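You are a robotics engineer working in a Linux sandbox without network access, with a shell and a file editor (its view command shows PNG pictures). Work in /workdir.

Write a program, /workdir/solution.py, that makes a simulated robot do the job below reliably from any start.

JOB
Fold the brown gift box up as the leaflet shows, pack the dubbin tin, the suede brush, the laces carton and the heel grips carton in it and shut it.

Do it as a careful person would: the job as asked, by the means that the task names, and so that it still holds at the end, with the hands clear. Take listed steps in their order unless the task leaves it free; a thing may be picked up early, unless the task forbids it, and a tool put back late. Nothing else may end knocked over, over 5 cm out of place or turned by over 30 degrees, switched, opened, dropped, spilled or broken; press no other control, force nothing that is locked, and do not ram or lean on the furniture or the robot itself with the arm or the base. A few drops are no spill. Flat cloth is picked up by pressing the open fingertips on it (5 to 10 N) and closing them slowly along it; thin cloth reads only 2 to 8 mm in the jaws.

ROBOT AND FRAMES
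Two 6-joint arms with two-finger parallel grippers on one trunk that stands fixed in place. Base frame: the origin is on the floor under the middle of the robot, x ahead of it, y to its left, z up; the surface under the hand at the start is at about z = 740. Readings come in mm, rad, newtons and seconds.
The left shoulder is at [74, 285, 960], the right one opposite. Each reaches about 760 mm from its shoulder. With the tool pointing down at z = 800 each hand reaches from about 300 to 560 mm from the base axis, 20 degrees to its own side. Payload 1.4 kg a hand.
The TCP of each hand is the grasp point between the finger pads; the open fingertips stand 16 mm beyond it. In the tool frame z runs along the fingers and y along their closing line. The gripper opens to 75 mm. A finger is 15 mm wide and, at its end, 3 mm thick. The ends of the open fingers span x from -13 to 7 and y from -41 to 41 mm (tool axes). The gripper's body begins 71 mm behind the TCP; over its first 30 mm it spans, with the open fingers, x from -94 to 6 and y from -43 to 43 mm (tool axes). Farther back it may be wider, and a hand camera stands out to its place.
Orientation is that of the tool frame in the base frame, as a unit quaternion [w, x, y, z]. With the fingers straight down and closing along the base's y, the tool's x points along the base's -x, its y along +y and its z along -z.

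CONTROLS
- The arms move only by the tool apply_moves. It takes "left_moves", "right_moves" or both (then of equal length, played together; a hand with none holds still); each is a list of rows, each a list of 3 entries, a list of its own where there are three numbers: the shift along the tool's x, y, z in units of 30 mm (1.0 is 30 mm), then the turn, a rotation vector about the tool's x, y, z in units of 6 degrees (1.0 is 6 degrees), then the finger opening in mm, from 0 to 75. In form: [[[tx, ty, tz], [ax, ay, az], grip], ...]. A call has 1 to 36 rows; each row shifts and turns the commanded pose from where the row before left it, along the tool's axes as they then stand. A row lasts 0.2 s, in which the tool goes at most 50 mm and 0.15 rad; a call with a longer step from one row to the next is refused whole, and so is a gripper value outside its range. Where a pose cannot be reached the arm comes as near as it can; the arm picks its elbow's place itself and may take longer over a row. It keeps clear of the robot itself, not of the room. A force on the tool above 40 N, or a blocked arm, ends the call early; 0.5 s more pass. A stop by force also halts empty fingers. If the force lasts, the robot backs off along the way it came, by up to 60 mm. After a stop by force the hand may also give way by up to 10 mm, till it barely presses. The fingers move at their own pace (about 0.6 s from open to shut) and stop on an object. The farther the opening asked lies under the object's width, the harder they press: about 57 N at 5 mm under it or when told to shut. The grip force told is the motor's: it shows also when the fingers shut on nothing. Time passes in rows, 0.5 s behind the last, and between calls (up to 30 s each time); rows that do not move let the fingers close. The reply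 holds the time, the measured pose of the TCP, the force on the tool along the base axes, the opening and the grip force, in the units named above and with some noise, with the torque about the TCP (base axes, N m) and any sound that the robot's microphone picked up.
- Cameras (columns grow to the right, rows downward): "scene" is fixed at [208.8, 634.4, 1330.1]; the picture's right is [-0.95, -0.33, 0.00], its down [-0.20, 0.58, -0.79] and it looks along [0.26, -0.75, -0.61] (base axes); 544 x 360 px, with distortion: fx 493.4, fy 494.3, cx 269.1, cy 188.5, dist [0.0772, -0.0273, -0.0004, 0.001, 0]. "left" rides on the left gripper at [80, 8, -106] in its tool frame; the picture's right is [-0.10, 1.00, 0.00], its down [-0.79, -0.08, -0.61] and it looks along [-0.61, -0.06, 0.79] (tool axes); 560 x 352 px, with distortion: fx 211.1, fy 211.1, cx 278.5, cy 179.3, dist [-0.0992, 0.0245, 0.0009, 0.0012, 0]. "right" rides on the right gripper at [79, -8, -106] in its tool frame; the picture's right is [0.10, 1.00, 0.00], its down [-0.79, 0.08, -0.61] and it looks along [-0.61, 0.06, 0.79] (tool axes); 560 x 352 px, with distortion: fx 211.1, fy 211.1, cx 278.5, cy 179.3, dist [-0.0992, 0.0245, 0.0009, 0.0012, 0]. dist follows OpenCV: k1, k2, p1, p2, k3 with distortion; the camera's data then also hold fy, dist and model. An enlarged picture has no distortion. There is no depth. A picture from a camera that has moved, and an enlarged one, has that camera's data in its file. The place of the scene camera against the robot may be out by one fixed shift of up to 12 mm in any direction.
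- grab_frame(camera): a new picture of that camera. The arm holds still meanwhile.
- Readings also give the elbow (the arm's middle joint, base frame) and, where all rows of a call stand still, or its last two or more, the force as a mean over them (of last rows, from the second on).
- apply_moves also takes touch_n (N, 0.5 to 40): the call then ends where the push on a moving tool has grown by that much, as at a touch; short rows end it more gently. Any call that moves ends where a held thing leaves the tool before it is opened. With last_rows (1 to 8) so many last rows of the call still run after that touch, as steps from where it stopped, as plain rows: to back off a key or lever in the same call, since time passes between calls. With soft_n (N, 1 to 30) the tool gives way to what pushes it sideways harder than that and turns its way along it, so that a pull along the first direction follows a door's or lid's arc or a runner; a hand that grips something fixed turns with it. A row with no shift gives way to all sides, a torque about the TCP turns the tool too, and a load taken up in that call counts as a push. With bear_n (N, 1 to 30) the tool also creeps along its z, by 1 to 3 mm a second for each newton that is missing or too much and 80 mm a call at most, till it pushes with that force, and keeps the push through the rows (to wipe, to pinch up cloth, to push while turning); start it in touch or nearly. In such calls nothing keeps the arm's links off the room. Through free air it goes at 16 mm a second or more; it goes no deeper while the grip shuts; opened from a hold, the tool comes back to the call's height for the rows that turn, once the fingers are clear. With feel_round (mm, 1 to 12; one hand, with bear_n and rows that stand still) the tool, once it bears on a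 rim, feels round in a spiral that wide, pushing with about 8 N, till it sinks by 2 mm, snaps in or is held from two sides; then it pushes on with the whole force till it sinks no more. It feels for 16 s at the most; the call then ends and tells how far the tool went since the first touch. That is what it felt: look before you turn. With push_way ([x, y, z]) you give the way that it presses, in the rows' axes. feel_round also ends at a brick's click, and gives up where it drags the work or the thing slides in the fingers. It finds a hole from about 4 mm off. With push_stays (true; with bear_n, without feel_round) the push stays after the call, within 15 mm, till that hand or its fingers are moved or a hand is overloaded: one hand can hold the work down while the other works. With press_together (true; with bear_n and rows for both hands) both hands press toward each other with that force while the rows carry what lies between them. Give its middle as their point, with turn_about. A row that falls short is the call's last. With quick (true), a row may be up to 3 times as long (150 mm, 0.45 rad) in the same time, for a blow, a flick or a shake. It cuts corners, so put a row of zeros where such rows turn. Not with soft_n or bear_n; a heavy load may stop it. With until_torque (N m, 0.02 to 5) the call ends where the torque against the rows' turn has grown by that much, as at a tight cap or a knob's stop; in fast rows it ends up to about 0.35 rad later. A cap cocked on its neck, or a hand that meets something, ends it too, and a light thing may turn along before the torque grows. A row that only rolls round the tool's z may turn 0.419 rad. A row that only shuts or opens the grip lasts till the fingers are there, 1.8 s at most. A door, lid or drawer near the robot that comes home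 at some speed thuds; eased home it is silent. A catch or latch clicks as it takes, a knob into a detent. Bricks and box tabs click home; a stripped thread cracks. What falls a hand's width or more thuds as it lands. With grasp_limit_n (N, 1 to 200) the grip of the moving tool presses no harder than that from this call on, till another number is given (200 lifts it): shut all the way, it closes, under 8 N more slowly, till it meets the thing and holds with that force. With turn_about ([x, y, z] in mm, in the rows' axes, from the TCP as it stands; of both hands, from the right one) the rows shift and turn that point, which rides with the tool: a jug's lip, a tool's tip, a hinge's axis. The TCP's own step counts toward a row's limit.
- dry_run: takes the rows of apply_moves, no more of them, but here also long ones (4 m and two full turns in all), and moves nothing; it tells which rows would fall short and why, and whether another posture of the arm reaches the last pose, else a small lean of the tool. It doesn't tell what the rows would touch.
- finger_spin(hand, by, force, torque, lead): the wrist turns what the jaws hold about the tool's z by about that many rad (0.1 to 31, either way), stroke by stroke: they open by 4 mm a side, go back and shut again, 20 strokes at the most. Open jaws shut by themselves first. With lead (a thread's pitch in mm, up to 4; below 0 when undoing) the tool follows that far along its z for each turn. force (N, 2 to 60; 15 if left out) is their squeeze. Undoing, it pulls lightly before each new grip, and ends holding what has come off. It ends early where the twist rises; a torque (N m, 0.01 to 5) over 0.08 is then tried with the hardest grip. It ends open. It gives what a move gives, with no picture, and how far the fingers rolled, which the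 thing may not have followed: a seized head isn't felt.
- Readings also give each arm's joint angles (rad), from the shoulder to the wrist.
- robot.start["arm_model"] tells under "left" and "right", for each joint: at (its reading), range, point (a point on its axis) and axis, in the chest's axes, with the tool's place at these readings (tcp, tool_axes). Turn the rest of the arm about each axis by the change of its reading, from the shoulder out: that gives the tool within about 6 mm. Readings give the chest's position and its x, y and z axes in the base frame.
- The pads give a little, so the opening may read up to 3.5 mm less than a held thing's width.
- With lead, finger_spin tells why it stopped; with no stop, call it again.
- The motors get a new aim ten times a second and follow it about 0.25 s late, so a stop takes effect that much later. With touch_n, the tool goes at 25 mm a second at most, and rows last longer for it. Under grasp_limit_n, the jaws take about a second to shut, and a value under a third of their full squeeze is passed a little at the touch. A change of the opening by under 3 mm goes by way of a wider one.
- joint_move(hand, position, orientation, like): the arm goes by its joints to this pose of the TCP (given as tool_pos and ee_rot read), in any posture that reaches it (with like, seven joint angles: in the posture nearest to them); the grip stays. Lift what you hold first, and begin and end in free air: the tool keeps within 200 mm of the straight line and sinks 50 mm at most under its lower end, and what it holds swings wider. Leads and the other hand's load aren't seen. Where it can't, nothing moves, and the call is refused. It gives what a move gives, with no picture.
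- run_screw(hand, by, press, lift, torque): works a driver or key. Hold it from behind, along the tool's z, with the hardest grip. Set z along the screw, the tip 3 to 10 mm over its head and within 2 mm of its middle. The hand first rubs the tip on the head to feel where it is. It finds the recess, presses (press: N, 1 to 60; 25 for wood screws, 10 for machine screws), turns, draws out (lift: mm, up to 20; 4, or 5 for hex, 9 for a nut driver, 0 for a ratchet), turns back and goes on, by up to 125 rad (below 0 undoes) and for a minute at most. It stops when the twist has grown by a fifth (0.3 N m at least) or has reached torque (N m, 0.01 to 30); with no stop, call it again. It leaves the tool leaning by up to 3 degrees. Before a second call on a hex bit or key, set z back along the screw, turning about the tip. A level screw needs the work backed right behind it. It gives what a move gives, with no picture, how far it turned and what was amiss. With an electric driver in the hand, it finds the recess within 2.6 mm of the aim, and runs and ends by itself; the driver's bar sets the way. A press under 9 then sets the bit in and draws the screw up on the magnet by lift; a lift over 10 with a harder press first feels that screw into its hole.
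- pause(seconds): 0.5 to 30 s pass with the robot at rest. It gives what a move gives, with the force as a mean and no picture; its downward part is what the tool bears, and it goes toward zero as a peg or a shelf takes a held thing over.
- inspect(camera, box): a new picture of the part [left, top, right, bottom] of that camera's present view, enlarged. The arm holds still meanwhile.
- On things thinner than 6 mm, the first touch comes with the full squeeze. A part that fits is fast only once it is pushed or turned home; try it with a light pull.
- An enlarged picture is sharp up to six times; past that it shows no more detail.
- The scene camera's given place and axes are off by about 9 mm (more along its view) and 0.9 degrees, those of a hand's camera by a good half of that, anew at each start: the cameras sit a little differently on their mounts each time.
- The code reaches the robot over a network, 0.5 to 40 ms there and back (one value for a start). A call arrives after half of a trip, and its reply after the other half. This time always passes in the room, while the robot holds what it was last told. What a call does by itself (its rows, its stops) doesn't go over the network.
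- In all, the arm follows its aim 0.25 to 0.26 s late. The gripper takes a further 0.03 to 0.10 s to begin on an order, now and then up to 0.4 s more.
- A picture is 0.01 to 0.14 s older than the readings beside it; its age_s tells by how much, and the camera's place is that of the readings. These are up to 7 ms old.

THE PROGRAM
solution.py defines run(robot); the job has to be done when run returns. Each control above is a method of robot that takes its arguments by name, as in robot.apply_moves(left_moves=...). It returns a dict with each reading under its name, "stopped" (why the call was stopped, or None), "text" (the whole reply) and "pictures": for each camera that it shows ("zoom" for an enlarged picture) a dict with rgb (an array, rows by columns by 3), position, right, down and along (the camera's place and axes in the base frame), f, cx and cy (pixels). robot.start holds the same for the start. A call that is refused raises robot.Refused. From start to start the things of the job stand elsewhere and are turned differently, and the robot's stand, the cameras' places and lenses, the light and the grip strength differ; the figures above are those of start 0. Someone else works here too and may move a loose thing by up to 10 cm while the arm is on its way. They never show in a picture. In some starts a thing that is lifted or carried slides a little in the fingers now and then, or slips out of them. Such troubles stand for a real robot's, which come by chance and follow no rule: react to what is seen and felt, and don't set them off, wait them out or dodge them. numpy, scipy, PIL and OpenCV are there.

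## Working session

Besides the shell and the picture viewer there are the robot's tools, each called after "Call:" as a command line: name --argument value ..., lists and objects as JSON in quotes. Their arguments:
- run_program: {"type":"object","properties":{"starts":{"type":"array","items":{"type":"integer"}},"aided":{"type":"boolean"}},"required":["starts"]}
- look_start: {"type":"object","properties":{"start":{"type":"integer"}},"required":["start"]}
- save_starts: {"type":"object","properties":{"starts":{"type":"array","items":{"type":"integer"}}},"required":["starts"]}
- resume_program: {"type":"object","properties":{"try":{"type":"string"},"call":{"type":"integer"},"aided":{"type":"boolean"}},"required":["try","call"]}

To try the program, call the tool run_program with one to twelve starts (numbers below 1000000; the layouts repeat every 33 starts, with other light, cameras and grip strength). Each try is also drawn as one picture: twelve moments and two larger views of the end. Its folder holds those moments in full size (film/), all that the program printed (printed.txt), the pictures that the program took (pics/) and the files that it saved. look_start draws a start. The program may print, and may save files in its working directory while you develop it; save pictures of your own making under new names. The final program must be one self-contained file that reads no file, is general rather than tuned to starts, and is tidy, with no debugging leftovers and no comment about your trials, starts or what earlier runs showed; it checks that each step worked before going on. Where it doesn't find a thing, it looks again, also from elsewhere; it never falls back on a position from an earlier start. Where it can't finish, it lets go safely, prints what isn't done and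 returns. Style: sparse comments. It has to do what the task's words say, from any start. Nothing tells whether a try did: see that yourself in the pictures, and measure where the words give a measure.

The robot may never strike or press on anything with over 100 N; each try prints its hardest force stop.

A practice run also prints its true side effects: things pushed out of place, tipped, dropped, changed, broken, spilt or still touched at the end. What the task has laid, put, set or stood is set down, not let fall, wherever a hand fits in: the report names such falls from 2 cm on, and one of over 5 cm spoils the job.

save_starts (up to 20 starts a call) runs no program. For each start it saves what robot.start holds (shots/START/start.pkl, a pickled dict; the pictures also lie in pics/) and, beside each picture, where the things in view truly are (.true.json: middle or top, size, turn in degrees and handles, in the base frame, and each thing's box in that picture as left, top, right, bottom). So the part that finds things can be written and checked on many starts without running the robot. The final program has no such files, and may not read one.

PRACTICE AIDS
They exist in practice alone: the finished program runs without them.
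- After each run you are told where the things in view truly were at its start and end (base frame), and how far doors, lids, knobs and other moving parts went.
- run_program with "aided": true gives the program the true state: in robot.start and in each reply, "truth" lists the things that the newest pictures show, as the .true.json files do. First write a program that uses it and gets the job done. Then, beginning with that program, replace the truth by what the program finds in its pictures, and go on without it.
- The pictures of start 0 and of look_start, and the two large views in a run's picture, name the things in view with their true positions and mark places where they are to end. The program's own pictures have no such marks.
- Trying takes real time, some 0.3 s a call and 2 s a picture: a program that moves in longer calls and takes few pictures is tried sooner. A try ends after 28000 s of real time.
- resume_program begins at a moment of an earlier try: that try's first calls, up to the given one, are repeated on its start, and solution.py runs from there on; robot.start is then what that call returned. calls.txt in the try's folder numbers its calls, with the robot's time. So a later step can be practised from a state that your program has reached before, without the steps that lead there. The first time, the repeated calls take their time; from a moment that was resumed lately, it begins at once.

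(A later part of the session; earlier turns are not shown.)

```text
truly, parts that move: brown gift box left front ear turns from 90 (shut) to 0 (open) degrees: -0 at the start, -7 to 139.2 on the way, 89.5 at the end; brown gift box left side turns from 90 (shut) to 0 (open) degrees: 0 at the start, 0 to 137.7 on the way, 89.7 at the end; brown gift box right side turns from 90 (shut) to 0 (open) degrees: 0 at the start, 0 to 138.6 on the way, 89.7 at the end; brown gift box right front ear turns from 90 (shut) to 0 (open) degrees: -0 at the start, -8.8 to 141 on the way, 89.5 at the end; brown gift box wall top turns from 90 (shut) to 0 (open) degrees: -0 at the start, -0.4 to 98.9 on the way, 90 at the end; brown gift box front wall turns from 90 (shut) to 0 (open) degrees: -0 at the start, -1.5 to 93.7 on the way, 89.3 at the end; brown gift box inner wall turns from 90 (shut) to 0 (open) degrees: -0 at the start, -5.2 to 110.1 on the way, 89.2 at the end; brown gift box right back ear turns from 90 (shut) to 0 (open) degrees: 0 at the start, -8.8 to 143.6 on the way, 89.4 at the end
ALL DONE 767 1949

start 127: the program ran to its end; ended at 858 s after 446 calls; force stops 0; side effects: none; picture: runs/082_start127/film.png
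truly, at the start (base frame, mm): brown gift box middle [334.0, -35.0, 741.0], turned -94.0 degrees; dubbin tin middle [380.0, 232.0, 751.0], turned -138.0 degrees; brown gift box inside top [335.0, -35.0, 743.0], turned -94.0 degrees; suede brush middle [488.0, 201.0, 753.0], turned 70.0 degrees; laces carton middle [273.0, -274.0, 749.0], turned 149.0 degrees; heel grips carton middle [516.0, -327.0, 749.0], turned 12.0 degrees; brown gift box right side middle [325.0, -158.0, 741.0], turned to 0.0 degrees (shut 90.0, open 0.0); brown gift box right back ear middle [413.0, -164.0, 741.0], turned to 0.0 degrees (shut 90.0, open 0.0); brown gift box right front ear middle [234.0, -151.0, 741.0], turned to -0.0 degrees (shut 90.0, open 0.0); brown gift box right lid wing middle [501.0, -160.0, 741.0], turned to 0.0 degrees (shut 90.0, open 0.0); brown gift box back wall middle [423.0, -41.0, 741.0], turned to -0.0 degrees (shut 90.0, open 0.0); brown gift box left front ear middle [252.0, 95.0, 741.0], turned to -0.0 degrees (shut 90.0, open 0.0); brown gift box front wall middle [245.0, -28.0, 741.0], turned to -0.0 degrees (shut 90.0, open 0.0); brown gift box left side middle [343.0, 88.0, 741.0], turned to 0.0 degrees (shut 90.0, open 0.0); brown gift box lid middle [506.0, -47.0, 741.0], turned to -0.0 degrees (shut 90.0, open 0.0); brown gift box wall top middle [220.0, -26.0, 741.0], turned to -0.0 degrees (shut 90.0, open 0.0)
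truly, at the end (base frame, mm): brown gift box middle [378.0, 24.0, 742.0], turned 167.0 degrees; dubbin tin middle [380.0, 232.0, 751.0], turned -138.0 degrees; brown gift box inside top [377.0, 22.0, 743.0], turned 167.0 degrees; suede brush middle [479.0, 225.0, 753.0], turned 0.0 degrees; laces carton middle [422.0, -323.0, 749.0], turned -178.0 degrees; heel grips carton middle [516.0, -327.0, 749.0], turned 12.0 degrees; brown gift box left lid wing middle [430.0, -169.0, 757.0], turned to 94.0 degrees (shut 90.0, open 0.0); skate wheel middle [242.0, 377.0, 776.0], turned 0.0 degrees; brown gift box lid middle [338.0, -144.0, 742.0], turned to 0.1 degrees (shut 90.0, open 0.0); brown gift box left back ear middle [438.0, -60.0, 763.0], turned to 82.0 degrees (shut 90.0, open 0.0); brown gift box lid flap middle [319.0, -222.0, 742.0], turned to 0.6 degrees (shut 90.0, open 0.0); brown gift box back wall middle [357.0, -63.0, 742.0], turned to -0.1 degrees (shut 90.0, open 0.0); thumb nut middle [323.0, 362.0, 756.0], turned -90.0 degrees; skate wheel middle [242.0, 457.0, 776.0], turned 0.0 degrees; yellow cone cushion middle [323.0, 417.0, 754.0], turned -90.0 degrees; toe stop middle [385.0, 362.0, 769.0], turned -90.0 degrees
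truly, parts that move: brown gift box right side turns from 90 (shut) to 0 (open) degrees: 0 at the start, 0 to 139.8 on the way, 89.1 at the end; brown gift box right back ear turns from 90 (shut) to 0 (open) degrees: 0 at the start, -11.4 to 142.1 on the way, 83.9 at the end; brown gift box right front ear turns from 90 (shut) to 0 (open) degrees: -0 at the start, -11.4 to 142.2 on the way, 89.5 at the end; brown gift box right lid wing turns from 90 (shut) to 0 (open) degrees: 0 at the start, 0 to 0.5 on the way, 0.5 at the end; brown gift box back wall turns from 90 (shut) to 0 (open) degrees: -0 at the start, -0.6 to 1.5 on the way, -0.1 at the end; brown gift box left front ear turns from 90 (shut) to 0 (open) degrees: -0 at the start, -18.6 to 139.1 on the way, 89.5 at the end; brown gift box front wall turns from 90 (shut) to 0 (open) degrees: -0 at the start, -5.9 to 92.6 on the way, 89.3 at the end; brown gift box left side turns from 90 (shut) to 0 (open) degrees: 0 at the start, 0 to 142.5 on the way, 89.1 at the end
TROUBLE in fold-right-wing-up 443 Trouble('gave up')
```

```bash
cd /workdir && cat src/moves.py
```

```text
# ---------------------------------------------------------------- the moves of the folds, in the box frame

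FRONT = ["front", "rim", "inner"]


def front_at(*states):
    return [{name: (deg, 6) for name, deg in zip(FRONT, angles)} for angles in states]


# How the front may stand before its top has been creased over, and afterwards.
UNCREASED = front_at((0, 10, 0), (25, 15, 0), (48, 28, 3), (45, 25, 38), (52, 28, 70))
CREASED = front_at((51, 57, 28), (52, 55, 60)) + [
    {"front": (90, 1.5), "rim": (84, 5), "inner": (96, 5), **{(name, s): (89.5, 0) for name in ("side", "front ear") for s in (1, -1)}}]


def lid_at(*states):
    return [{name: (deg, 4) for name, deg in zip(("back", "lid", "flap"), angles)} for angles in states]


SHUT = {"back": (88, 0), "lid": (94, 0), "flap": (85, 0)}
SPRUNG = lid_at(*((back, lid, flap) for back, lid in ((85, 74), (80, 63), (70, 52), (55, 45)) for flap in (40, 60)))


def crease_frame(name, angles=None):
    """x along the crease, y the way its panel lies when flat, z the way it rises."""
    parent, point, axis, _ = PANELS[name]
    a = vec(*axis, 0)
    return panel_pose(parent, angles or {}) @ pose(np.c_[a, np.cross(EZ, a), EZ], (*point, CARD / 2))


def polar(r, deg, aside=0.0):
    """A place r along a panel folded by deg, and that far off its outer face."""
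    a = math.radians(deg)
    return vec(r * math.cos(a) + aside * math.sin(a), r * math.sin(a) - aside * math.cos(a))


def tool_at(R, point, at):
    return pose(R, np.asarray(point, float) - R @ at)


def holds(points, force, tilts=(15, 35)):
    """Ways to press the card down with the shut fingertips."""
    out = []
    for point, azimuth, tilt, roll in product(points, range(0, 360, 45), tilts, range(0, 360, 90)):
        R = rot(EZ, azimuth) @ rot(EY, -tilt) @ rot(EZ, roll) @ DOWN
        at = vec(1, 0, TIP) - (5, 2.5, 0) * np.sign(R[2].round(3))
        out.append(Step(tool_at(R, (*point, CARD), at), 0, force, at))
    return out


class Across:
    """A hand set to a crease, closing across it. Places and forces are (y, z) in the crease's frame."""

    def __init__(self, name, flip, lean, along):
        self.frame, self.flip, self.lean, self.along = crease_frame(name) @ pose(p=along * EX), flip, lean, along
        self.touching = {"front": FRONT, "rim": FRONT}.get(name, [name, *(n for n in FOLDS if PANELS[n][0] == name)])
        self.name, self.key, self.cost = name, (name, flip, lean), 0.1 * abs(lean) + 0.02 * abs(along)

    def step(self, place, tilt, grip, finger, force=(0, 0)):
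        """finger is how far outward of the jaws' middle the fingertips' line meets the place."""
        at = vec(1 + np.clip(self.lean, -5, 5), self.flip * finger, TIP)
        R = rot(EX, tilt) @ rot(EZ, 90 - 90 * self.flip) @ DOWN @ rot(EY, -self.lean)
        return Step(tool_at(R, (0, *place), at), grip, (0, *force), at).moved(self.frame)


class Lever(Across):
    """One fingertip stands on the card behind a crease; the other pad carries the panel's edge round as the hand tilts."""

    def __init__(self, name, length, tilt, *way):
        super().__init__(name, *way)
        self.length, self.tilt, self.foot, self.hardest = length, tilt, 42.0, 26
        self.squeeze = 12 if name == "flap" else 10
        self.steepest, self.stays = (12, 0.6) if name == "rim" else (90, 1)  # the rim shares its bend with the inner wall
        self.cost += 0.7 * (26 - tilt)

    def edge(self, deg):
        """The panel's edge as seen from the standing fingertip."""
        return polar(self.length, deg, CARD / 2) + (self.foot, -CARD / 2)

    def set_for(self, deg):
        self.foot = min(42, 67 - polar(self.length, deg, CARD / 2)[0])
        return self

    def opening(self, tilt, deg):
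        if deg - tilt < 90:
            return self.edge(deg) @ polar(1, tilt)
        return (CARD / 2 + polar(1, deg - 90) @ (self.foot, -CARD / 2)) / math.sin(math.radians(deg - tilt))

    def carried(self, deg, first, tilt):
        """The angle that the panel gets to from deg when the hand tilts from first to tilt."""
        height = self.edge(deg) @ polar(1, first + 90)
        return next((d for d in range(int(deg), int(tilt) + 80) if self.edge(d) @ polar(1, tilt + 90) >= height), 180)

    def stand(self, tilt, span, grip=None, press=0.0, up=0.0):
        return self.step((-self.foot, CARD / 2 + up), tilt, grip or span, -span / 2, (0, -min(press, self.hardest)))

    def sample(self):
        self.set_for(0)
        first = [self.stand(-4, 75, up=40), self.stand(-6, 75, press=11), self.stand(self.tilt, 58, press=26)]
        self.set_for(self.steepest)
        return first + [self.stand(1, 75, up=55), *(self.stand(self.tilt, span, press=26) for span in (60, 62 - self.steepest / 2.2))]


class Front(Across):
    """Raising the front wall and bending its top over, then rolling the inner wall down between the jaws."""

    def __init__(self, angles, *way):
        super().__init__("front", *way)
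        self.raised, self.bend = angles["front"] > 35 and angles["rim"] > 22, angles["rim"] + 0.8 * angles["inner"]
        self.edge = polar(43, angles["front"]) + polar(45.9, angles["front"] + self.bend)
        self.start = vec(max(self.edge[0], polar(43, angles["front"])[0] + 6) + 7, max(self.edge[1] - 12, -CARD / 2))

    def pad(self, place, force=(0, 0)):
        return self.step(place, -12, 32, 16, force)

    def lead(self, place, force=(0, 0), tilt=-20, grip=29):
        return self.step(place, tilt, grip, -grip / 2, force)

    def above(self, z):
        return self.lead((52, 60 + z)) if self.raised else self.pad(self.start + (0, z))

    def sweep(self):
        shorter = 81 - np.linalg.norm(polar(43, 0) + polar(40, max(self.bend, 10) + 15))
        rising = [self.pad(polar(r - shorter, deg), (-f, 0)) for r, deg, f in (
            (86, 12, 7.5), (82, 28, 6), (78, 45, 5), (76, 62, 4.3), (76, 78, 4.2)) if deg > heading(self.start) + 8]
        over = [self.pad(polar(6.9, 90 + deg) + (0, 43) + polar(27, 90 + deg, CARD / 2), polar(f, way))
                for deg, f, way in ((0, 5.5, 180), (20, 7, 197), (40, 7, 217), (55, 6.5, 235)) if deg > min(self.bend - 18, 50)]
        return [self.pad(self.start, (0, -2 * (self.start[1] < 0))), self.pad(self.start - (9, 0), (-8, 0)), *rising, *over]

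    def back(self):
        return [self.pad(p) for p in ((-10, 72), (10, 76), (36, 72), (62, 70), (72, 80))]

    def again(self):
        """The leading fingertip takes the inner wall near the rim, so that the rim bends and presses the ears down."""
        return [self.lead(*at) for at in (((52, 56),), ((30, 56),), ((14, 58), (-1.5, 0)), ((-2, 59), (-3.5, -1)),
                                          ((-15, 55), (-5, -5)), ((-23, 49), (-3, -12)), ((-25, 44), (-2, -18)))]

    def off(self):
        return [self.lead(*at) for at in (((-24, 46), (-1, -6)), ((-18, 58),), ((0, 65),), ((30, 64),), ((52, 64),))]

    def press(self, grip):
        return self.lead((2 - 0.94 * grip, 40), (-1.5, -23), grip=grip)

    def tuck(self):
        """The outer finger keeps the front wall up while the leading one draws the inner wall down."""
        return [self.lead(place, force, tilt, grip) for place, force, tilt, grip in (
            ((-25, 24), (-3, -18), -12, 28), ((-25, 14), (-4, -22), -4, 27), ((-25, 5), (-3, -24), 0, 27))]

    def astride(self, z, grip, press=0.0):
        return self.step((-3.5, z), 0, grip, 0, (0, -press))

    def sample(self):
        return [self.above(30), *([] if self.raised else self.sweep()[1::3]), *self.again()[1::2], self.press(29), self.tuck()[-1]]


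class Seat(Across):
    """Pressing on the rim with the shut fingertips, their breadth across it."""

    def __init__(self, *way):
        super().__init__("front", *way)
        self.frame = self.frame @ pose(rot(EZ, 90), -6.2 * EY)

    def at(self, z, press=0.0):
        return self.step((0, z), 0, 0, 0, (0, -press))

    def sample(self):
        return [self.at(90), self.at(45, 22)]


class Back(Across):
    """Raising the lid and the back wall: from flat by a fingertip low on the flap's outer face, then from underneath."""

    def __init__(self, angles, *way):
        super().__init__("back", *way)
        self.touching, self.last = ["back", "lid", "flap"], 102 + np.clip(0.9 * angles["lid"], 0, 9)
        self.end = polar(43, angles["back"]) + polar(125, angles["back"] + angles["lid"])
        self.flat = self.end[1] < 25
        self.rest = heading(self.end) * (self.end[1] > 12)

    def at(self, r, deg, inward=0.0, onward=0.0):
        return self.step(polar(r, deg, -4), min(0.2 * deg - 42, -25), 60, 30, polar(-inward, deg, -onward))

    def above(self, z):
        return self.step(polar(203, self.rest, -4) + (0, z), -42, 60, 30)

    def sweep(self):
        if self.flat:
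            return [self.at(190, self.rest - 0.5), self.at(172, self.rest - 0.3, 5),
                    *[self.at(172, deg, 4.5, 2.2) for deg in np.arange(40, self.rest, -3)[::-1]]]
        under = max(self.rest - 12, 0)
        return [self.at(200, under), self.at(158, under), *[self.at(156, deg, 0.5, 1.8) for deg in np.arange(self.last, under, -4)[::-1]]]

    def back(self):
        if self.flat:
            return [self.at(170, 30, 3, 1), self.at(170, 18, 1), self.at(200, 15), self.at(203, 25)]
        return [self.at(154, self.last - 10, 0, 1), *[self.at(r, deg) for r, deg in ((154, 80), (156, 65), (162, 48), (200, 44), (205, 55))]]

    def sample(self):
        return [self.above(30), *self.sweep()[1::5], self.at(156, 60, 1, 2), self.at(156, self.last + 5 * self.flat, 1, 2), self.back()[-1]]


def on_lid(deg, s, aside=CARD / 2, back=90):
    """A place on the lid when that is open by deg, in the frame of the back wall's crease."""
    return polar(43, back) + polar(s, 180 - deg, aside)


class Shut(Across):
    """Pushing the lid over with the leading fingertip; the rear one then backs the back wall."""

    def __init__(self, *way):
        super().__init__("back", *way)
        self.touching = FOLDS

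    def lead(self, back, deg, s, push=0.0, inward=0.0):
        return self.step(on_lid(deg, s, CARD / 2 + 1, back), -42, 72, -37.5, polar(-inward, 180 - deg, -push))

    def sweep(self, back, lid):
        opened, share = 180 - back - lid, 1 if lid < 30 else 0.55
        ahead = [(max(b, back), deg, s, push * share, inward) for b, deg, s, push, inward in (
            (60, 118, 98, 0.5, 0), (73, 103, 76, 1.5, 0.5), (84, 88, 60, 2.8, 1), (90, 76, 57, 4.2, 1.3), (90, 62, 57, 5, 1),
            (90, 47, 57, 5.2, 0.5), (90, 33, 57, 5.2, 0)) if deg < max(opened - 4, 40)]
        s = ahead[0][2] + 7
        return [self.lead(back - 14, opened + 14, s + 45), self.lead(back - 9, opened + 9, s), *[self.lead(*at) for at in ahead]]

    def claw(self, deg, down, forward, back=90):
        """down bears on the lid; forward, beyond the first newton or two, on the back wall."""
        place, rear = on_lid(deg, 57 - 0.3 * (32 - deg), CARD / 2 + 1, back), forward ** 2 / (forward ** 2 + down ** 2 + 1)
        grip = min((CARD / 2 + polar(33, back)[0] - place[0]) / math.cos(math.radians(42)) - 2, 72)
        return self.step(place + polar(grip * rear, -42), -42, grip, grip * (rear - 0.5) - 1.5, (-forward, -down))

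    def press(self, down):
        return self.step(on_lid(1, 52, CARD / 2 + 1), -32, 70, -36.5, (0, -down))

    def sample(self):
        return [*self.sweep(47, 0)[::2], self.claw(32, 0, 16, 86), self.press(15)]


class Tuck(Across):
    """Holding the box by its rim; then, with a fingertip on the flap, bending that in and bringing the lid down."""

    def __init__(self, *way):
        super().__init__("back", *way)
        self.touching, self.rest = FOLDS, 54.0

    def foot(self, up=0.0, press=0.0):
        return self.step((-140 - up / 3, up - CARD / 2), 22, 0, -3, (press / 4, -press))

    def flap(self, deg, bent, share=1.0, off=0.0):
        """share is how much of the lid's spring this fingertip bears."""
        t, r, along = np.clip((bent - self.rest) / (100 - self.rest), 0, 1), 21, 180 - deg + bent
        normal = min(5.5 * (bent - self.rest) + 90 * t ** 3, 340) / r * (off == 0)
        drag = (270 * share - normal * (r + polar(125, bent)[0])) / polar(125, bent)[1]
        place = on_lid(deg, 125, 0, 90 - 4 * t) + polar(r, along, CARD / 2 + off)
        return self.step(place, 12, 0, 1 - 3.5 * t, polar(drag, along, -normal))

    def land(self, opened):
        return [self.flap(deg, self.rest + more, share) for deg, more, share in (
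            (opened + 12, 0, 0), (opened + 2, 0, 0), (opened - 2, 5, 0.4), ((opened + 24) / 2, 12, 1))]

    def bend(self):
        return [self.flap(*at) for at in ((26.5, 80), (25.5, 92), (24.5, 103), (18, 102), (12, 100))]

    def leave(self):
        return [self.flap(12, 96, 0, 1), self.flap(15, 95, 0, 10), self.flap(22, 95, 0, 35)]

    def sample(self):
        return [self.foot(60), self.foot(0, 16), *self.land(32)[::3], *self.bend()[2::2], self.leave()[-1]]


class Handle(Across):
    """Pinching an upright side."""

    def __init__(self, side, *way):
        super().__init__(("side", side), *way)
        self.touching = [("side", side)]

    def at(self, z, grip):
        return self.step((0, z), 0, grip, 0)


class Ear:
    """Pinching an ear of an upright side and turning it round with the wrist, from one angle to another."""

    def __init__(self, name, rest, flip, lean, first, last):
        self.frame, self.flip, self.lean = crease_frame(name, {("side", name[1]): 87}), flip, lean
        self.radius = (54.5 if name[0] == "front ear" else 49.5) - 17 + 2 * flip
        self.rest, self.first, self.last, self.touching = rest, max(first, rest), last, [name, ("side", name[1])]
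        self.key, self.cost = (name, flip, lean), 0.15 * abs(lean - 18 * (flip > 0)) + 0.04 * first + 0.15 * (140 - last)

    def at(self, deg, grip, up=0.0):
        out, along = (self.frame[:3, 1:3] @ polar(1, a) for a in (deg, max(deg, self.first)))
        R = rot(EZ, heading(along * self.flip) + 180) @ DOWN @ rot(EY, -self.lean)
        radius = self.radius - 0.12 * max(self.first - deg, 0)
        return Step(tool_at(R, self.frame[:3, 3] + radius * out + up * EZ, vec(1, 0, TIP)), grip)

    def closing(self, t, up=0.0):
        turn = self.first - self.rest
        return self.at(self.first - (turn + 4) * (1 - t), 6 + (30 + 0.6 * turn) * (1 - t), up)

    def above(self, z):
        return self.closing(0, z)

    def sweep(self):
        return [self.at(deg, 0) for deg in np.arange(self.last, self.first, -7)[::-1]]

    def sample(self):
        return [self.above(40), *[self.at(deg, 3) for deg in np.linspace(self.first, self.last, 5)]]


class Grasp:
    """Taking an item across its width, the fingertips just off the table; steps are in the item's frame."""

    def __init__(self, item, lean, slant):
        self.width, self.lean, self.slant, self.point = item.size[1], lean, slant, vec(-2, 0, 8)
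        self.T = tool_at(DOWN @ rot(EY, -lean), (0, 0, 12 + abs(lean) / 15), self.point)

    def at(self, up, spare, press=0.0):
        return Step(pose(p=up * EZ) @ self.T, np.clip(self.width + spare, 0, 75), (0, 0, -press), self.point)

    def taking(self, up, spare, press=0.0):
        """Slanted sideways where a wall or the trunk is near."""
        step = self.at(up + abs(self.slant) / 4, spare, press)
        return step.moved(about(move_pts(step.T, self.point), EX, self.slant))


def choose_grasp(arms, item, spots, room, spare):
    """The best way to take the item to one of the spots, (cost, pose) each: (merit, hand, grasp, from, to), or None."""
    best = None
    for slants in ((0,), (-9, 9), (-17, 17)):
        for hand, lean, slant in product(HANDS, (0, -12, 15, -25, 30, -38, 45), slants):
            grasp = Grasp(item, lean, slant)

            def merit(step, T, opening):
                return Trial(arms[hand], [step(z, opening).moved(T) for z in (0, 35, 66)], room, ["base"], 0).merit

            starts = [(m, T) for T in item.alike(item.T) if (m := merit(grasp.taking, T, 20)) > 0]
            ends = [(m, cost, T) for cost, spot in spots if starts for T in item.alike(spot) if (m := merit(grasp.at, T, spare)) > 0]
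            for (m, A), (n, cost, B) in product(starts, ends):
                roll = abs(joints_for(hand, A @ grasp.T)[0] - joints_for(hand, B @ grasp.T)[0])[5]
                value = (m + n) / 2 - cost - 0.12 * abs(lean) - roll
                if best is None or value > best[0]:
                    best = value, hand, grasp, A, B
        if best:
            return best
    return None


def box_path(start, end, step=10.0):
    """Places of the box on its way, turning about the blank's middle, at most step degrees or 3 steps in mm apart."""
    turn = (end[2] - start[2] + 200) % 360 - 200
    a, b = (vec(*p[:2]) + polar(55, p[2]) for p in (start, end))
    n = math.ceil(max(abs(turn), np.linalg.norm(b - a) / 3, 1) / step)
    return [vec(*(a + t * (b - a) - polar(55, start[2] + t * turn)), wrap(start[2] + t * turn)) for t in np.linspace(0, 1, n + 1)]


def across(kind, alongs, *args):
    return [kind(*args, flip, lean, along) for flip in (1, -1) for lean in (0, 10, 20, 30, -10) for along in alongs]


def lever_moves(name):
    kind, s = name if isinstance(name, tuple) else (name, 0)
    length, alongs = {"side": (41.1, (0, -35, 35)), "rim": (45.9, (0, -18, 18)), "wing": (33.8, (11 * s, -5 * s, 27 * s)),
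                      "flap": (34, (0, -45, 45))}[kind]
    return [way for tilt in ((28, 25) if kind == "rim" else (26, 21)) for way in across(Lever, alongs, name, length, tilt)]


def fold_moves(name, angles):
    """The ways to make a fold, and the ways for the other hand to hold the card meanwhile."""
    rest = angles[name]
    kind, s = name if isinstance(name, tuple) else (name, 0)
    if kind == "back":
        return across(Back, (0, -40, 40), angles), holds(product((-12, 3), (-40, 0, 40)), (3, 0, -20), (22, 32))
    if kind == "front":
        return across(Front, (0, -18, 18), angles), holds(product((15, 45), (-50, 0, 50)), (-4, 0, -24))
    ways = [Ear(name, rest * (rest > 10), *way) for way in product((1, -1), (-15, 0, 15, 30), (0, 25, 45), (140, 120) if rest < 60 else (140,))]
    far = (-130, -90) if kind == "back ear" else (110, 200)
    return ways, holds([*product((-35, 35), (-50 * s, 0)), *product(far, (-60, 0, 60))], (0, 0, -12))


def choose_one(arms, box, ways, room):
    """The best of the ways for one hand with the box at that pose: (merit, hand, way), or None."""
    tried = [(Trial(arms[hand], [s.moved(box) for s in way.sample()], room, way.touching).merit, hand, way)
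             for hand in arms for way in ways]
    return max(((m - way.cost, hand, way) for m, hand, way in tried if m > 0), key=lambda t: t[0], default=None)


def choose(arms, box, ways, held, room, later=None):
    """The best pair of a way and a hold with the box at that pose: (merit, hand, way, hold), or None."""
    best = None
    for hand in HANDS:
        tried = [(Trial(arms[hand], [s.moved(box) for s in way.sample()], room, way.touching), way) for way in ways]
        tried = sorted((t for t in tried if t[0].merit > 0), key=lambda t: t[1].cost - t[0].merit)[:6]
        holders = [(Trial(arms[OTHER[hand]], [s.moved(box)], later or room, []), s) for s in held if tried]
        for trial, way in tried:
            for other, hold in holders:
                if other.merit > 0 and (best is None or min(trial.merit, other.merit) - way.cost > best[0]):
                    room_between = trial.beside(other)
                    value = min(trial.merit, other.merit, room_between / 2) - way.cost
                    if room_between > 0 and (best is None or value > best[0]):
                        best = value, hand, way, hold
    return best
```

```bash
cd /workdir && cat src/job.py
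```

```text
# ---------------------------------------------------------------- the job

# Places (x, y, z, turn) from which the hands' cameras see the bench.
LOOKOUTS = [{"left": (420, 215, 950, -90), "right": (420, -230, 950, -90)},
            {"left": (330, 150, 950, 0), "right": (330, -280, 950, 0)},
            {"left": (445, 170, 910, 0), "right": (470, -280, 910, 0)},
            {"left": (320, 50, 935, -20), "right": (320, -170, 950, 20)}]
BENCH = (170, -530), (730, 300)
BENCH_WIDTH = 766  # from the wall to the board with the skateboard parts


class Moved(Trouble):
    """The box was found somewhere else."""


class Lost(Trouble):
    """The box is not to be seen from where the hand is."""


class Job:
    def __init__(self, robot):
        self.robot, self.rig = robot, Rig(robot)
        self.world = World(self.rig, (430, -90, 0))
        self.items, self.packed, self.walls, self.used = {}, {}, [], []
        self.low, self.high = vec(310, -440), vec(630, 225)  # the part of the bench that is known to be free
        self.work, self.placed, self.load = None, False, None

    # ------------------------------------------------------------ getting about

    def blocks(self, without=None):
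        (_, right), (far, left) = self.low, self.high
        around = [((0, right - 300, 0), (1500, right, 2000)), ((far, -900, 0), (1500, 900, TABLE + 40)),
                  ((far + 50, -900, 0), (1500, 900, TABLE + 200)), ((0, left, 0), (1500, 900, TABLE + 20)),
                  ((0, left + 30, 0), (1500, 900, TABLE + 68)), ((200, left + 190, 0), (1500, 900, TABLE + 200))]
        return ([(np.eye(4), np.array(corners, float)) for corners in around]
                + [(item.T, item.bounds) for item in self.items.values() if item is not without]
                + [(self.world.box @ item.T, item.bounds) for item in self.packed.values()])

    def room(self, box=None, folds=None, without=None):
        return Room(self.world.box if box is None else box, {**self.world.angles, **(folds or {})}, self.blocks(without))

    def route(self, hand, goal, first=None, item=None, grasp=None):
        """A free way to the goal, as low as may be if an item is carried; None if there is none."""
        arm, room, first = self.rig.arm[hand], self.room(without=item), first or Step(self.rig.arm[hand].goal.T, goal.grip)
        other = hull_at(OTHER[hand], self.rig.arm[OTHER[hand]].goal)

        def clearance(step):
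            P = hull(hand, joints_for(hand, step.T)[0], grasp.width if item else step.grip)
            below = room.distances(move_pts(step.T @ inv(grasp.T), item.sole())).min() - 4 if item else 99
            return min(room.clearance(P), apart(P, other) - 20, below, 400 * (arm.room(step.T) + 0.005) * (arm.room(step.T) < 0) or 99)

        need = min(14 if item else 25, clearance(first), clearance(goal)) - 1
        best = min(need, 4), None
        for vias in detours(hand, first, goal):
            corners = [first, *vias, goal]
            path = [s for a, b in zip(corners, corners[1:]) for s in by_joints(hand, a, b, 3 if item else 5)]
            clear = 99
            for step in path[::3] + path:
                clear = min(clear, clearance(step))
                if clear <= best[0] - 0.01:
                    break
            else:
                best = clear, path
            if best[1] and best[0] >= need:
                break
        return best[1]

    def travel(self, hand, goal):
        self.rig.realign(hand)
        path = self.route(hand, goal)
        if path is None:
            aside = self.route(OTHER[hand], rest_step(OTHER[hand]))
            if aside:
                self.rig.play(**{OTHER[hand]: aside})
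                path = self.route(hand, goal)
        if path is None:
            raise Trouble(f"no free way for the {hand} hand")
        self.rig.play(**{hand: path})
        self.rig.realign(hand)

    def rest(self, hand):
        if gap(self.rig.arm[hand].goal.T, rest_step(hand).T)[0] > 30:
            self.travel(hand, rest_step(hand))

    def do(self, hand, *steps, speed=8.0, turn=6.0, **options):
        """Plays steps that are given in the box frame."""
        return self.rig.play(**{hand: self.rig.line(hand, *(s.moved(self.world.box) for s in steps), speed=speed, turn=turn)}, **options)

    def lift_off(self, hand, up):
        """Takes the load off a pressed fingertip where it has got to, so that it does not drag the card."""
        arm = self.rig.arm[hand]
        off = (move_pts(arm.true(), arm.goal.at) - move_pts(arm.goal.T, arm.goal.at)) * (1, 1, 0)
        here = arm.goal.moved(pose(p=0.6 * off))
        self.rig.go(hand, here.slack(), here.slack(up), speed=12)

    def retreat(self, *hands):
        """Opens pinching fingers a little and lifts the hands off the work."""
        rig = self.rig
        for hand in hands or HANDS:
            arm = rig.arm[hand]
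            arm.resync(min(max(arm.width + 14 * (arm.width > 1), 0), 75))
            for lift in (0, TABLE + 115 - arm.true()[2, 3]):
                with suppress(Trouble):
                    path = rig.line(hand, *[Step(raised(hand, arm.true(), max(lift, 0)), arm.goal.grip)] * 3, speed=12)
                    rig.play(**{hand: path}, grasp_limit_n=200)
            rig.realign(hand)
        self.world.loosen(8, 4)

    # ------------------------------------------------------------ looking

    def lookout(self, places):
        for hand, (x, y, z, turn) in places.items():
            self.travel(hand, Step(pose(rot(EZ, turn) @ DOWN, (x, y, z)), 75))
        return {hand: self.world.picture(hand) for hand in places}

    def find_box(self, centre, radius, turns):
        W = self.world
        for k in (None, 1, 3, 2):
            views = self.lookout(LOOKOUTS[k]) if k else {hand: W.picture(hand) for hand in HANDS}
            scene = View(self.robot.start["pictures"]["scene"])
            px = scene.pixels([(centre[0] + x, centre[1] + y, TABLE) for x, y in product((-330, 330), repeat=2)])
            box = np.r_[np.maximum(px.min(0), 0), np.minimum(px.max(0), scene.size)].astype(int).tolist()
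            scene = View(self.robot.inspect(camera="scene", box=box)["pictures"]["zoom"])
            places = []
            for view, camera in [(scene, scene.T), *((v, W.camera(h)) for h, v in views.items())]:
                for _, *place in search_box(view, camera, W.angles, centre, radius, turns)[:3]:
                    if all(math.dist(place[:2], p[:2]) > 20 or abs(wrap(place[2] - p[2])) > 8 for p in places):
                        places.append(place)
            if W.search(views, places, 22):
                return
        raise Trouble("the box is not to be seen")

    def look(self, hand, *folds):
        """Brings the belief up to date from this hand's picture, and measures these folds afresh."""
        W = self.world
        view, before = W.picture(hand), W.box
        found = W.take(hand, view)
        if not found:
            places = search_box(view, W.camera(hand), W.angles, W.place, 125, W.place[2] + np.arange(-36, 37, 3))
            if not W.search({hand: view}, [W.place] + [p[1:] for p in places[:3]], 12):
                raise Lost("the box does not look as it should")
        for name in folds:
            W.measure(hand, view, name)
        if not found and max(np.divide(gap(before, W.box), (15, 5))) > 1:
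            raise Moved("the box has moved")

    def is_free(self, name, place):
        """Whether nothing else is known to lie there."""
        return all(math.dist(place[:2], item.T[:2, 3]) > 42 for n, item in self.items.items() if n != name)

    def find_items(self, names, low, high):
        """Looks over that part of the bench, from one place after another, till all are found."""
        W, seen = self.world, {name: [] for name in names}
        for places in LOOKOUTS:
            for hand, view in self.lookout(places).items():
                W.take(hand, view)
                if hand == "right" and len(self.walls) < 2:
                    self.walls += search_wall(view, W.camera(hand))
                    print("   wall", self.walls)  #dev
                for name in seen:
                    seen[name].append(search_item(view, W.camera(hand), Item(name), low, high))
            for name, views in list(seen.items()):
                def support(place):
                    return sum(max((v - 0.12 for v, p in found if math.dist(p[:2], place[:2]) < 25 and v > 0.12), default=0) for found in views)
                best = max(((support(p), v, *p) for found in views for v, p in found if self.is_free(name, p)), default=(0,))
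                print("   seen", name, np.round(best, 2).tolist())  #dev
                if best[0] > 0.16:
                    self.items.setdefault(name, Item(name)).T = lying(best[2:])
                    del seen[name]
            if not seen and len(self.walls) > 1:
                return
        if seen:
            raise Trouble(f"the {next(iter(seen))} is not to be seen")

    def find(self, name, hand):
        """Looks for the item from close above where it was, else from afar; tells whether it was seen from close."""
        W, item = self.world, self.items[name]
        view, centre = W.picture(hand), item.T[:2, 3]

        def expected(place):
            turn = wrap(2 * (place[2] - heading(item.T[:3, 0]))) / 2 * (not item.round)
            return 1 + 0.8 * math.exp(-(math.dist(place[:2], centre) / 25) ** 2 - (turn / 15) ** 2)

        for reach in (40, 130):
            found = [(value * expected(place), *place, rise) for rise in (-8, 0, 8)
                     for value, place in search_item(view, pose(p=rise * EZ) @ W.camera(hand), item, centre - reach, centre + reach)
                     if self.is_free(name, place)]
            value, *place, rise = max(found, default=(0, 0, 0, 0, 0))
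            print("   find", name, round(value, 2), np.array(place), rise, place[:2] - centre)  #dev
            if value > 0.2:
                item.T = lying(place)
                return True
        self.find_items([name], np.maximum(centre - 200, BENCH[0]), np.minimum(centre + 200, BENCH[1]))
        return False

    def survey(self):
        W = self.world
        self.find_box(vec(430, -90), 260, np.arange(-180, 180, 4))
        self.find_items(ITEMS, *BENCH)
        if self.walls:
            self.low[1], self.high[1] = max(self.walls) + 10, min(self.walls) + BENCH_WIDTH
        card = move_pts(W.box, np.c_[MARKS[:, :2], 0 * MARKS[:, 0]])
        things = np.concatenate([move_pts(item.T, item.sole()) for item in self.items.values()])
        self.low = np.minimum(self.low, things.min(0)[:2] - (0, 32))
        self.high = np.max([self.high, things.max(0)[:2] + (15, 26), card.max(0)[:2] + 5], 0)
        self.work = vec(np.clip(self.high[0] - 260, 400, 435), np.clip(self.low[1] + 452, -60, 10), -98)

    # ------------------------------------------------------------ moving the box

    def shift_box(self, place):
        """Takes the box by an upright side and slides it to that place, with new holds as needed."""
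        W, rig = self.world, self.rig
        self.clear_way(place)
        for _ in range(8):
            path = box_path(W.place, place)
            if np.linalg.norm(W.place[:2] - place[:2]) < 12 and abs(wrap(W.place[2] - place[2])) < 4:
                return
            boxes = [lying(p) for p in path]
            rooms = [self.room(b) for b in boxes]
            best = 0, None
            for s, hand in product((1, -1), HANDS):
                for way in self.varied(across(Handle, (0, -30, 30), s)) if W.angles["side", s] > 60 else ():
                    merits = [Trial(rig.arm[hand], [way.at(z, 40).moved(W.box) for z in (20, 70)], rooms[0], way.touching).merit]
                    while merits[-1] > 0 and len(merits) <= len(boxes):
                        k = len(merits) - 1
                        merits.append(Trial(rig.arm[hand], [way.at(z, 40).moved(boxes[k]) for z in (20, 70)], rooms[k], way.touching).merit)
                    good = [m for m in merits if m > 0]
                    if len(good) > 2 and 6 * len(good) + min(good) - way.cost > best[0]:
                        best = 6 * len(good) + min(good) - way.cost, (hand, way, path[len(good) - 2])
            if best[1] is None:
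                break
            hand, way, end = best[1]
            self.used.append(way.key)
            print("shift", hand, way.frame[:3, 3], way.flip, way.lean, end)  #dev
            self.rest(OTHER[hand])
            self.travel(hand, way.at(70, 40).moved(W.box))
            self.look(hand)
            self.do(hand, way.at(20, 40), speed=15)
            rig.settle(hand, 3)
            rig.grip(hand, 0, 25)
            rig.play(**{hand: [way.at(20, 0).moved(lying(p)) for p in box_path(W.place, end, 3)]})
            rig.settle(hand, 3)
            W.moved_to(inv(way.at(20, 0).T), rig.arm[hand].true())
            rig.grip(hand, 40, 200)
            self.do(hand, way.at(70, 40), speed=15)
            self.look(hand)
        raise Trouble("the box does not get to its place")

    def set_aside(self, item, suits):
        """Puts the item down at a free place near by that suits."""
        others, spots = Room(self.world.box, self.world.angles, self.blocks(item)), []
        for p in product(np.arange(self.low[0] + 45, 600, 20), np.arange(self.low[1], self.high[1], 10), (0,) if item.round else (0, 90)):
            T, cost = lying(p), math.dist(p[:2], item.T[:2, 3]) / 25 + abs(p[0] - 420) / 25
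            if cost < 20 and others.distances(move_pts(T, item.sole() + CARD * EZ)).min() > 17:
                spots.append((cost, T))
        spots = list(islice(((cost, T) for cost, T in sorted(spots, key=lambda s: s[0]) if suits(T)), 36))[::3]
        hand, _, T = self.pick(item.name, lambda: spots, 16)
        if not self.put(T, 18):
            raise Trouble(f"the {item.name} does not get down")
        self.find(item.name, hand)

    def clear_way(self, place):
        """Sets aside the items that lie where the card has to pass."""
        W = self.world
        for _ in range(6):
            rooms = [Room(lying(p), W.angles, []) for p in box_path(W.place, place, 6)]

            def spare(item, T):
                sole = move_pts(T, item.sole() + CARD * EZ)
                return min(min(room.distances(sole).min() for room in rooms) - 18, rooms[-1].distances(sole).min() - 36)

            item = min(self.items.values(), key=lambda item: spare(item, item.T), default=None)
            if item is None or spare(item, item.T) > -6:
                return
            self.set_aside(item, lambda T: spare(item, T) > 0)
        raise Trouble("the items stay in the way of the box")

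    # ------------------------------------------------------------ folding

    def varied(self, ways):
        """A way that has been tried before counts for less."""
        for way in ways:
            way.cost += 3.5 * self.used.count(way.key)
        return ways

    def one_way(self, name, ways):
        best = choose_one(self.rig.arm, self.world.box, self.varied(ways), self.room())
< truncated lines 290-479 >
..._wall(self):
        W = self.world
        for k, along in enumerate((0, 0, 0, 50, -50, 0)):
            if W.outcomes:
                self.look("left")
            if W.angles["front"] < 20:
                self.fold_up("rim", min(8 + 6 * k, 15), 105)
            if W.angles["front"] < 80:
                self.fold_front()
            if W.angles["front"] >= 80:
                self.seat(along)
            if W.angles["front"] >= 80 and self.rig.clicks >= 2:
                return W.believe(*W.supposing({name: (90, 2) for name in FRONT}))
        raise Trouble("the tabs of the inner wall have not clicked")

    def fold_back(self):
        W = self.world
        hand, way, hold = self.take_places("back")
        for _ in range(4):
            way = Back(W.angles, way.flip, way.lean, way.along)
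            self.do(hand, way.above(12), speed=10)
            self.rig.settle(hand, 1.5)
            W.outcomes = lid_at((0, 0), (16, 0), (4, 14), (10, 20), *[(46, 2), (38, 16)] * (not way.flat))
            self.do(hand, *way.sweep(), speed=7)
            self.mark(hand, "swept")  #dev
            self.rig.wait(4 if way.flat else 15)
            self.do(hand, *way.back(), speed=15)
            W.loosen(2, 1)
            self.look(hand)
            if W.angles["back"] > 30:
                return self.let_go(hand, hold)
        raise Trouble("the back wall does not come up")

    # ------------------------------------------------------------ packing

    def has_hold(self, hand, item):
        return min(abs(self.rig.arm[hand].width + 1.5 - item.size[1:])) < 4

    def pick(self, name, spots, spare):
        """Lifts the item in a way that suits one of the spots, and takes it over there."""
        rig, looked, unseen = self.rig, False, 0
        for _ in range(9):
            item = self.items[name]
            best = choose_grasp(rig.arm, item, spots(), self.room(without=item), spare)
            if best is None:
                raise Trouble(f"no way to take the {name}")
            _, hand, grasp, A, B = best
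            print("pick", name, round(best[0], 1), hand, grasp.lean, grasp.slant, A[:2, 3], round(heading(A[:3, 0])), B[:2, 3], round(heading(B[:3, 0])))  #dev
            arm, above = rig.arm[hand], grasp.taking(66, 45).moved(A)
            self.rest(OTHER[hand])
            if not looked or max(np.divide(gap(arm.goal.T, above.T), (22, 20))) > 1:
                self.travel(hand, above)
                if not (looked and unseen):
                    looked, unseen = True, not self.find(name, hand)
                    continue
            lifted = grasp.taking(66, -75).moved(A)
            route = self.route(hand, grasp.at(66, -75).moved(B), lifted, item, grasp)
            if route is None:
                raise Trouble(f"no free way for the {name}")
            print("   carry", len(route), round(max(s.T[2, 3] for s in route) - TABLE))  #dev
            rig.go(hand, grasp.taking(30, 22 + 12 * unseen).moved(A), speed=12)
            rig.settle(hand, 1.5)
            rig.go(hand, grasp.taking(0, 22 + 12 * unseen).moved(A), speed=8)
            rig.settle(hand, 2, 2)
            rig.go(hand, grasp.taking(-3, 22, 3).moved(A))
            rig.grip(hand, 0, 40)
            self.mark(hand, "gripped")  #dev
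            if self.has_hold(hand, item):
                grasp.T[0, 3] += np.clip((inv(A) @ arm.true())[0, 3] - grasp.T[0, 3], -8, 8)
                self.load, rig.lost_at = (hand, grasp, item), None
                rig.go(hand, lifted, speed=12)
                rig.play(**{hand: route})
                if self.has_hold(hand, item):
                    return hand, grasp, B
                self.note_drop()
            rig.grip(hand, min(grasp.width + 20, 75), 200)
            self.retreat(hand)
            self.find(name, hand)
            looked = False
        raise Trouble(f"the {name} cannot be picked up")

    def note_drop(self):
        (hand, grasp, item), self.load = self.load, None
        fall = (self.rig.lost_at or {hand: self.rig.arm[hand].true()})[hand] @ inv(grasp.T)
        item.T = lying((*fall[:2, 3], heading(fall[:3, 0])))
        print("   DROPPED", fall[:3, 3])  #dev

    def put(self, T, spare):
        """Sets the held item down and lets go; if it does not get down, lifts it again and tells so."""
        hand, grasp, item = self.load
        rig, arm = self.rig, self.rig.arm[hand]
        for up in (45, 9):
            rig.go(hand, grasp.at(up, -75).moved(T), speed=8)
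            rig.settle(hand, 1.3, 2)
        rig.go(hand, grasp.at(-3, -75).moved(T), grasp.at(-3, -75, 3).moved(T), speed=4)
        self.mark(hand, "down")  #dev
        down = arm.true()[2, 3] - arm.goal.T[2, 3] < 12
        if down:
            self.load, item.T = None, T
        rig.play(**{hand: [grasp.at(0, spare if down else -75).moved(T)] * 3}, grasp_limit_n=40)
        rig.go(hand, grasp.at(66, spare if down else -75).moved(T), speed=10)
        return down

    def put_back(self):
        """Takes the held item back to where it lay."""
        hand, grasp, item = self.load
        if not self.has_hold(hand, item):
            return self.note_drop()
        arm, above = self.rig.arm[hand], grasp.at(66, -75).moved(min(item.alike(item.T), key=lambda T: gap(T @ grasp.T, self.rig.arm[hand].true())[1]))
        arm.resync(0)
        self.rig.go(hand, Step(raised(hand, arm.true(), max(above.T[2, 3] - arm.true()[2, 3], 0)), 0), speed=12)
        route = self.route(hand, above, None, item, grasp)
        if route is None:
            raise Trouble(f"no free way for the {item.name}")
        self.rig.play(**{hand: route})
        if not self.put(above.T @ inv(grasp.at(66, -75).T), 18):
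            raise Trouble(f"the {item.name} does not get down")

    def lies_inside(self, item):
        return (abs(move_pts(inv(self.world.box) @ item.T, item.sole())[:, :2]) < (72, 104)).all()

    def stow(self, name):
        W, spot, item = self.world, lying(ITEMS[name][1], CARD), self.items[name]
        if choose_grasp(self.rig.arm, item, [(0, W.box @ spot)], self.room(without=item), 6) is None:
            card = Room(W.box, W.angles, [])
            self.set_aside(item, lambda T: card.distances(move_pts(T, item.sole())).min() > 45)
        hand, grasp, B = self.pick(name, lambda: [(0, W.box @ spot)], 6)
        spot, corners = inv(W.box) @ B, move_pts(inv(grasp.T), list(product(*(item.bounds + [[-4], [4]]).T)))
        for _ in range(3):
            if not W.take(hand, W.picture(hand, corners)):
                self.look(OTHER[hand])
            if self.put(W.box @ spot, 7):
                self.inside(hand, item)  #dev
                return
        raise Trouble(f"the {name} does not go in")

    def pack(self, name):
        if not self.lies_inside(self.items[name]):
            self.stow(name)
        item = self.packed[name] = self.items.pop(name)
        item.T = inv(self.world.box) @ item.T

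    # ------------------------------------------------------------ shutting

    def both(self, **paths):
        """Moves the two hands together through as many steps each, given in the box frame."""
        self.rig.play(**{hand: [a.toward(b, t).moved(self.world.box) for a, b in zip(steps, steps[1:]) for t in (1 / 3, 2 / 3, 1)]
                         for hand, steps in paths.items()})

    def opened(self):
        return 180 - self.world.angles["back"] - self.world.angles["lid"]

    def lower_lid(self, push, tuck):
        """The left hand stops the box while the right one pushes the lid over, and then goes above the flap."""
        W, rig = self.world, self.rig
        self.rest("right")
        self.travel("left", tuck.foot(70).moved(W.box))
        self.look("left")
        self.do("left", tuck.foot(8), speed=10)
        rig.settle("left", 1.5)
        self.do("left", tuck.foot(-2), tuck.foot(0, 16), speed=4)
        steps, down = push.sweep(W.angles["back"], W.angles["lid"]), 5.3 if W.angles["lid"] < 30 else 3
        self.travel("right", steps[0].moved(W.box))
        W.take("right", W.picture("right"))
        self.do("right", steps[1])
        rig.settle("right", 2)
        W.outcomes = SPRUNG + lid_at((48, 5, W.angles["flap"]))
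        self.do("right", *steps[2:], *[push.claw(32, down, 1.5)] * 2, speed=6)
        self.mark("right", "claw")  #dev
        self.do("left", tuck.foot(0), tuck.foot(12), speed=6)
        self.do("left", tuck.step((-175, 70), 25, 0, 0), tuck.flap(42, 54, 0, 45), speed=12)
        W.loosen(4, 1.5)
        for _ in range(3):
            W.outcomes = [{"back": (90, 2), "lid": (lid, 4)} for lid in (50, 59, 68)]
            self.look("left", "flap")
            if 21 < self.opened() < 42:
                return down
            down += 2 * np.sign(self.opened() - 32)
            self.do("right", *[push.claw(32, down, 1.5)] * 8)
        raise Trouble("the lid does not come over")

    def tuck_flap(self, push, tuck, down):
        """The left hand bends the flap in and brings the lid down with it; the right one backs the box, then takes over."""
        tuck.rest = self.world.angles["flap"]
        land, bend = tuck.land(self.opened()), tuck.bend()
        self.world.outcomes = SPRUNG
        self.do("left", land[0], speed=10)
        self.rig.settle("left", 1)
        self.do("left", land[1], speed=4)
        self.both(left=land[1:], right=[push.claw(32, share * down, 1.5) for share in (1, 0.6, 0)])
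        self.mark("left", "landed")  #dev
        bend, backing = land[-1:] + bend, [push.claw(32, 0, 1.5)] + [push.claw(32, 0, s.force[0] + 1, 87) for s in bend]
        self.both(left=bend[:4] + bend[3:4], right=backing[:4] + backing[3:4])
        self.mark("left", "bent")  #dev
        self.both(left=bend[3:], right=backing[3:])
        self.mark("left", "lowered")  #dev
        self.both(left=bend[-1:] * 2 + tuck.leave(),
                  right=[backing[-1], push.claw(11, 6, -backing[-1].force[0], 87), push.claw(11, 8, 1, 87), push.press(12), push.press(15)])
        self.mark("left", "off")  #dev
        self.rig.wait(20)
        self.lift_off("right", 60)

    def is_shut(self):
        """Looks at the lid from several places, with both hands off it: its print lines up only at its true height."""
        W, views = self.world, []
        if not W.outcomes:
            return self.opened() < 7
        W.loosen(6, 2)
        for name, angle in (("back", 80), ("lid", 60)):
            W.expect(name, angle, 10)
        self.rest("right")
        for v, z in ((25, 85), (-65, 85), (-35, 165)):
            self.travel("left", Step(W.box @ pose(rot(EZ, 90) @ DOWN, (-130, v, z)), 0))
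            view = W.picture("left"), inv(W.box) @ W.camera("left")
            for other in views:
                low, level, high = (print_match((other, view), z) for z in (20, 44, 68))
                print("   print", round(low, 2), round(level, 2), round(high, 2), tsum(W.reply))  #dev
                if level > max(0.35, low, high):
                    W.believe(*W.supposing(SHUT))
                    W.outcomes = []
                    return True
            views.append(view)
        return False

    def shut(self):
        W = self.world
        if self.is_shut():
            return
        room = self.room(folds={"back": 90, "lid": 90, "flap": 90})
        push, tuck = (choose_one({hand: self.rig.arm[hand]}, W.box, across(kind, (0,)), room)
                      for hand, kind in (("right", Shut), ("left", Tuck)))
        if push is None or tuck is None:
            raise Trouble("no way to reach the lid")
        print("shut", [(round(w[0], 1), w[2].flip, w[2].lean) for w in (push, tuck)])  #dev
        self.tuck_flap(push[2], tuck[2], self.lower_lid(push[2], tuck[2]))
        if not self.is_shut():
            raise Trouble("the lid has sprung open")

    # ------------------------------------------------------------ the whole job

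    def fold_side(self, s):
        name = "side", s
        if choose_one(self.rig.arm, self.world.box, lever_moves(name), self.room()) is None and self.world.angles["side", -s] > 60:
            self.shift_box(self.work)
        self.fold_up(name, 80, 156)

    def fold_sides(self):
        merit = {s: (choose_one(self.rig.arm, self.world.box, lever_moves(("side", s)), self.room()) or [-99])[0] for s in (1, -1)}
        for s in sorted(merit, key=lambda s: -merit[s] - 200 * (self.world.angles["side", s] > 8)):
            if self.world.angles["side", s] < 80:
                self.fold_side(s)

    def place_box(self):
        self.placed = False
        self.shift_box(self.work)
        self.placed = True

    def steps(self):
        sides = {1: "left", -1: "right"}
        return [("find the things", self.survey),
                ("fold the sides up", self.fold_sides),
                ("turn the box", self.place_box),
                *((f"fold the {sides[s]} {ear} in", lambda name=(ear, s): self.fold_ear(name))
                  for ear, s in (("front ear", 1), ("front ear", -1), ("back ear", -1), ("back ear", 1))),
                ("roll the front wall over", self.fold_front_wall),
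                *((f"fold the {sides[s]} wing up", lambda s=s: self.fold_up(("wing", s), 85, 160)) for s in sides),
                ("fold the flap up", lambda: self.fold_up("flap", 48, 105)),
                ("fold the back wall up", self.fold_back),
                *((f"pack the {name}", lambda name=name: self.pack(name)) for name in ITEMS),
                ("shut the lid", self.shut)]

    def recover(self, trouble):
        W = self.world
        if self.load:
            self.put_back()
        self.retreat()
        if isinstance(trouble, Lost):
            self.find_box(W.place[:2], 160, W.place[2] + np.arange(-60, 61, 4))
        if self.placed and max(np.divide(gap(W.box, lying(self.work)), (30, 10))) > 1:
            self.place_box()

    def attempt(self, step):
        trouble = None
        for _ in range(5):
            try:
                if trouble:
                    self.recover(trouble)
                step()
                return True
            except (Trouble, self.robot.Refused) as error:
                trouble = error
                print("TROUBLE", self.robot.n, repr(trouble)[:110], [f.name + str(f.lineno) for f in traceback.extract_tb(trouble.__traceback__)][1:4])  #dev
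                self.mark("left", "trouble", "scene")  #dev
        return False

    def finish(self):
        """Sets down what is held and takes the hands clear."""
        with suppress(Trouble, self.robot.Refused):
            if self.load:
                self.put_back()
            self.retreat()
            for hand in HANDS:
                self.rest(hand)


def run(robot):
    job = Job(robot)
    steps = job.steps()
    while steps and job.attempt(steps[0][1]):
        steps.pop(0)
    job.finish()
    print("Not done: " + "; ".join(name for name, _ in steps) if steps else "The box is folded, packed and shut.")
```

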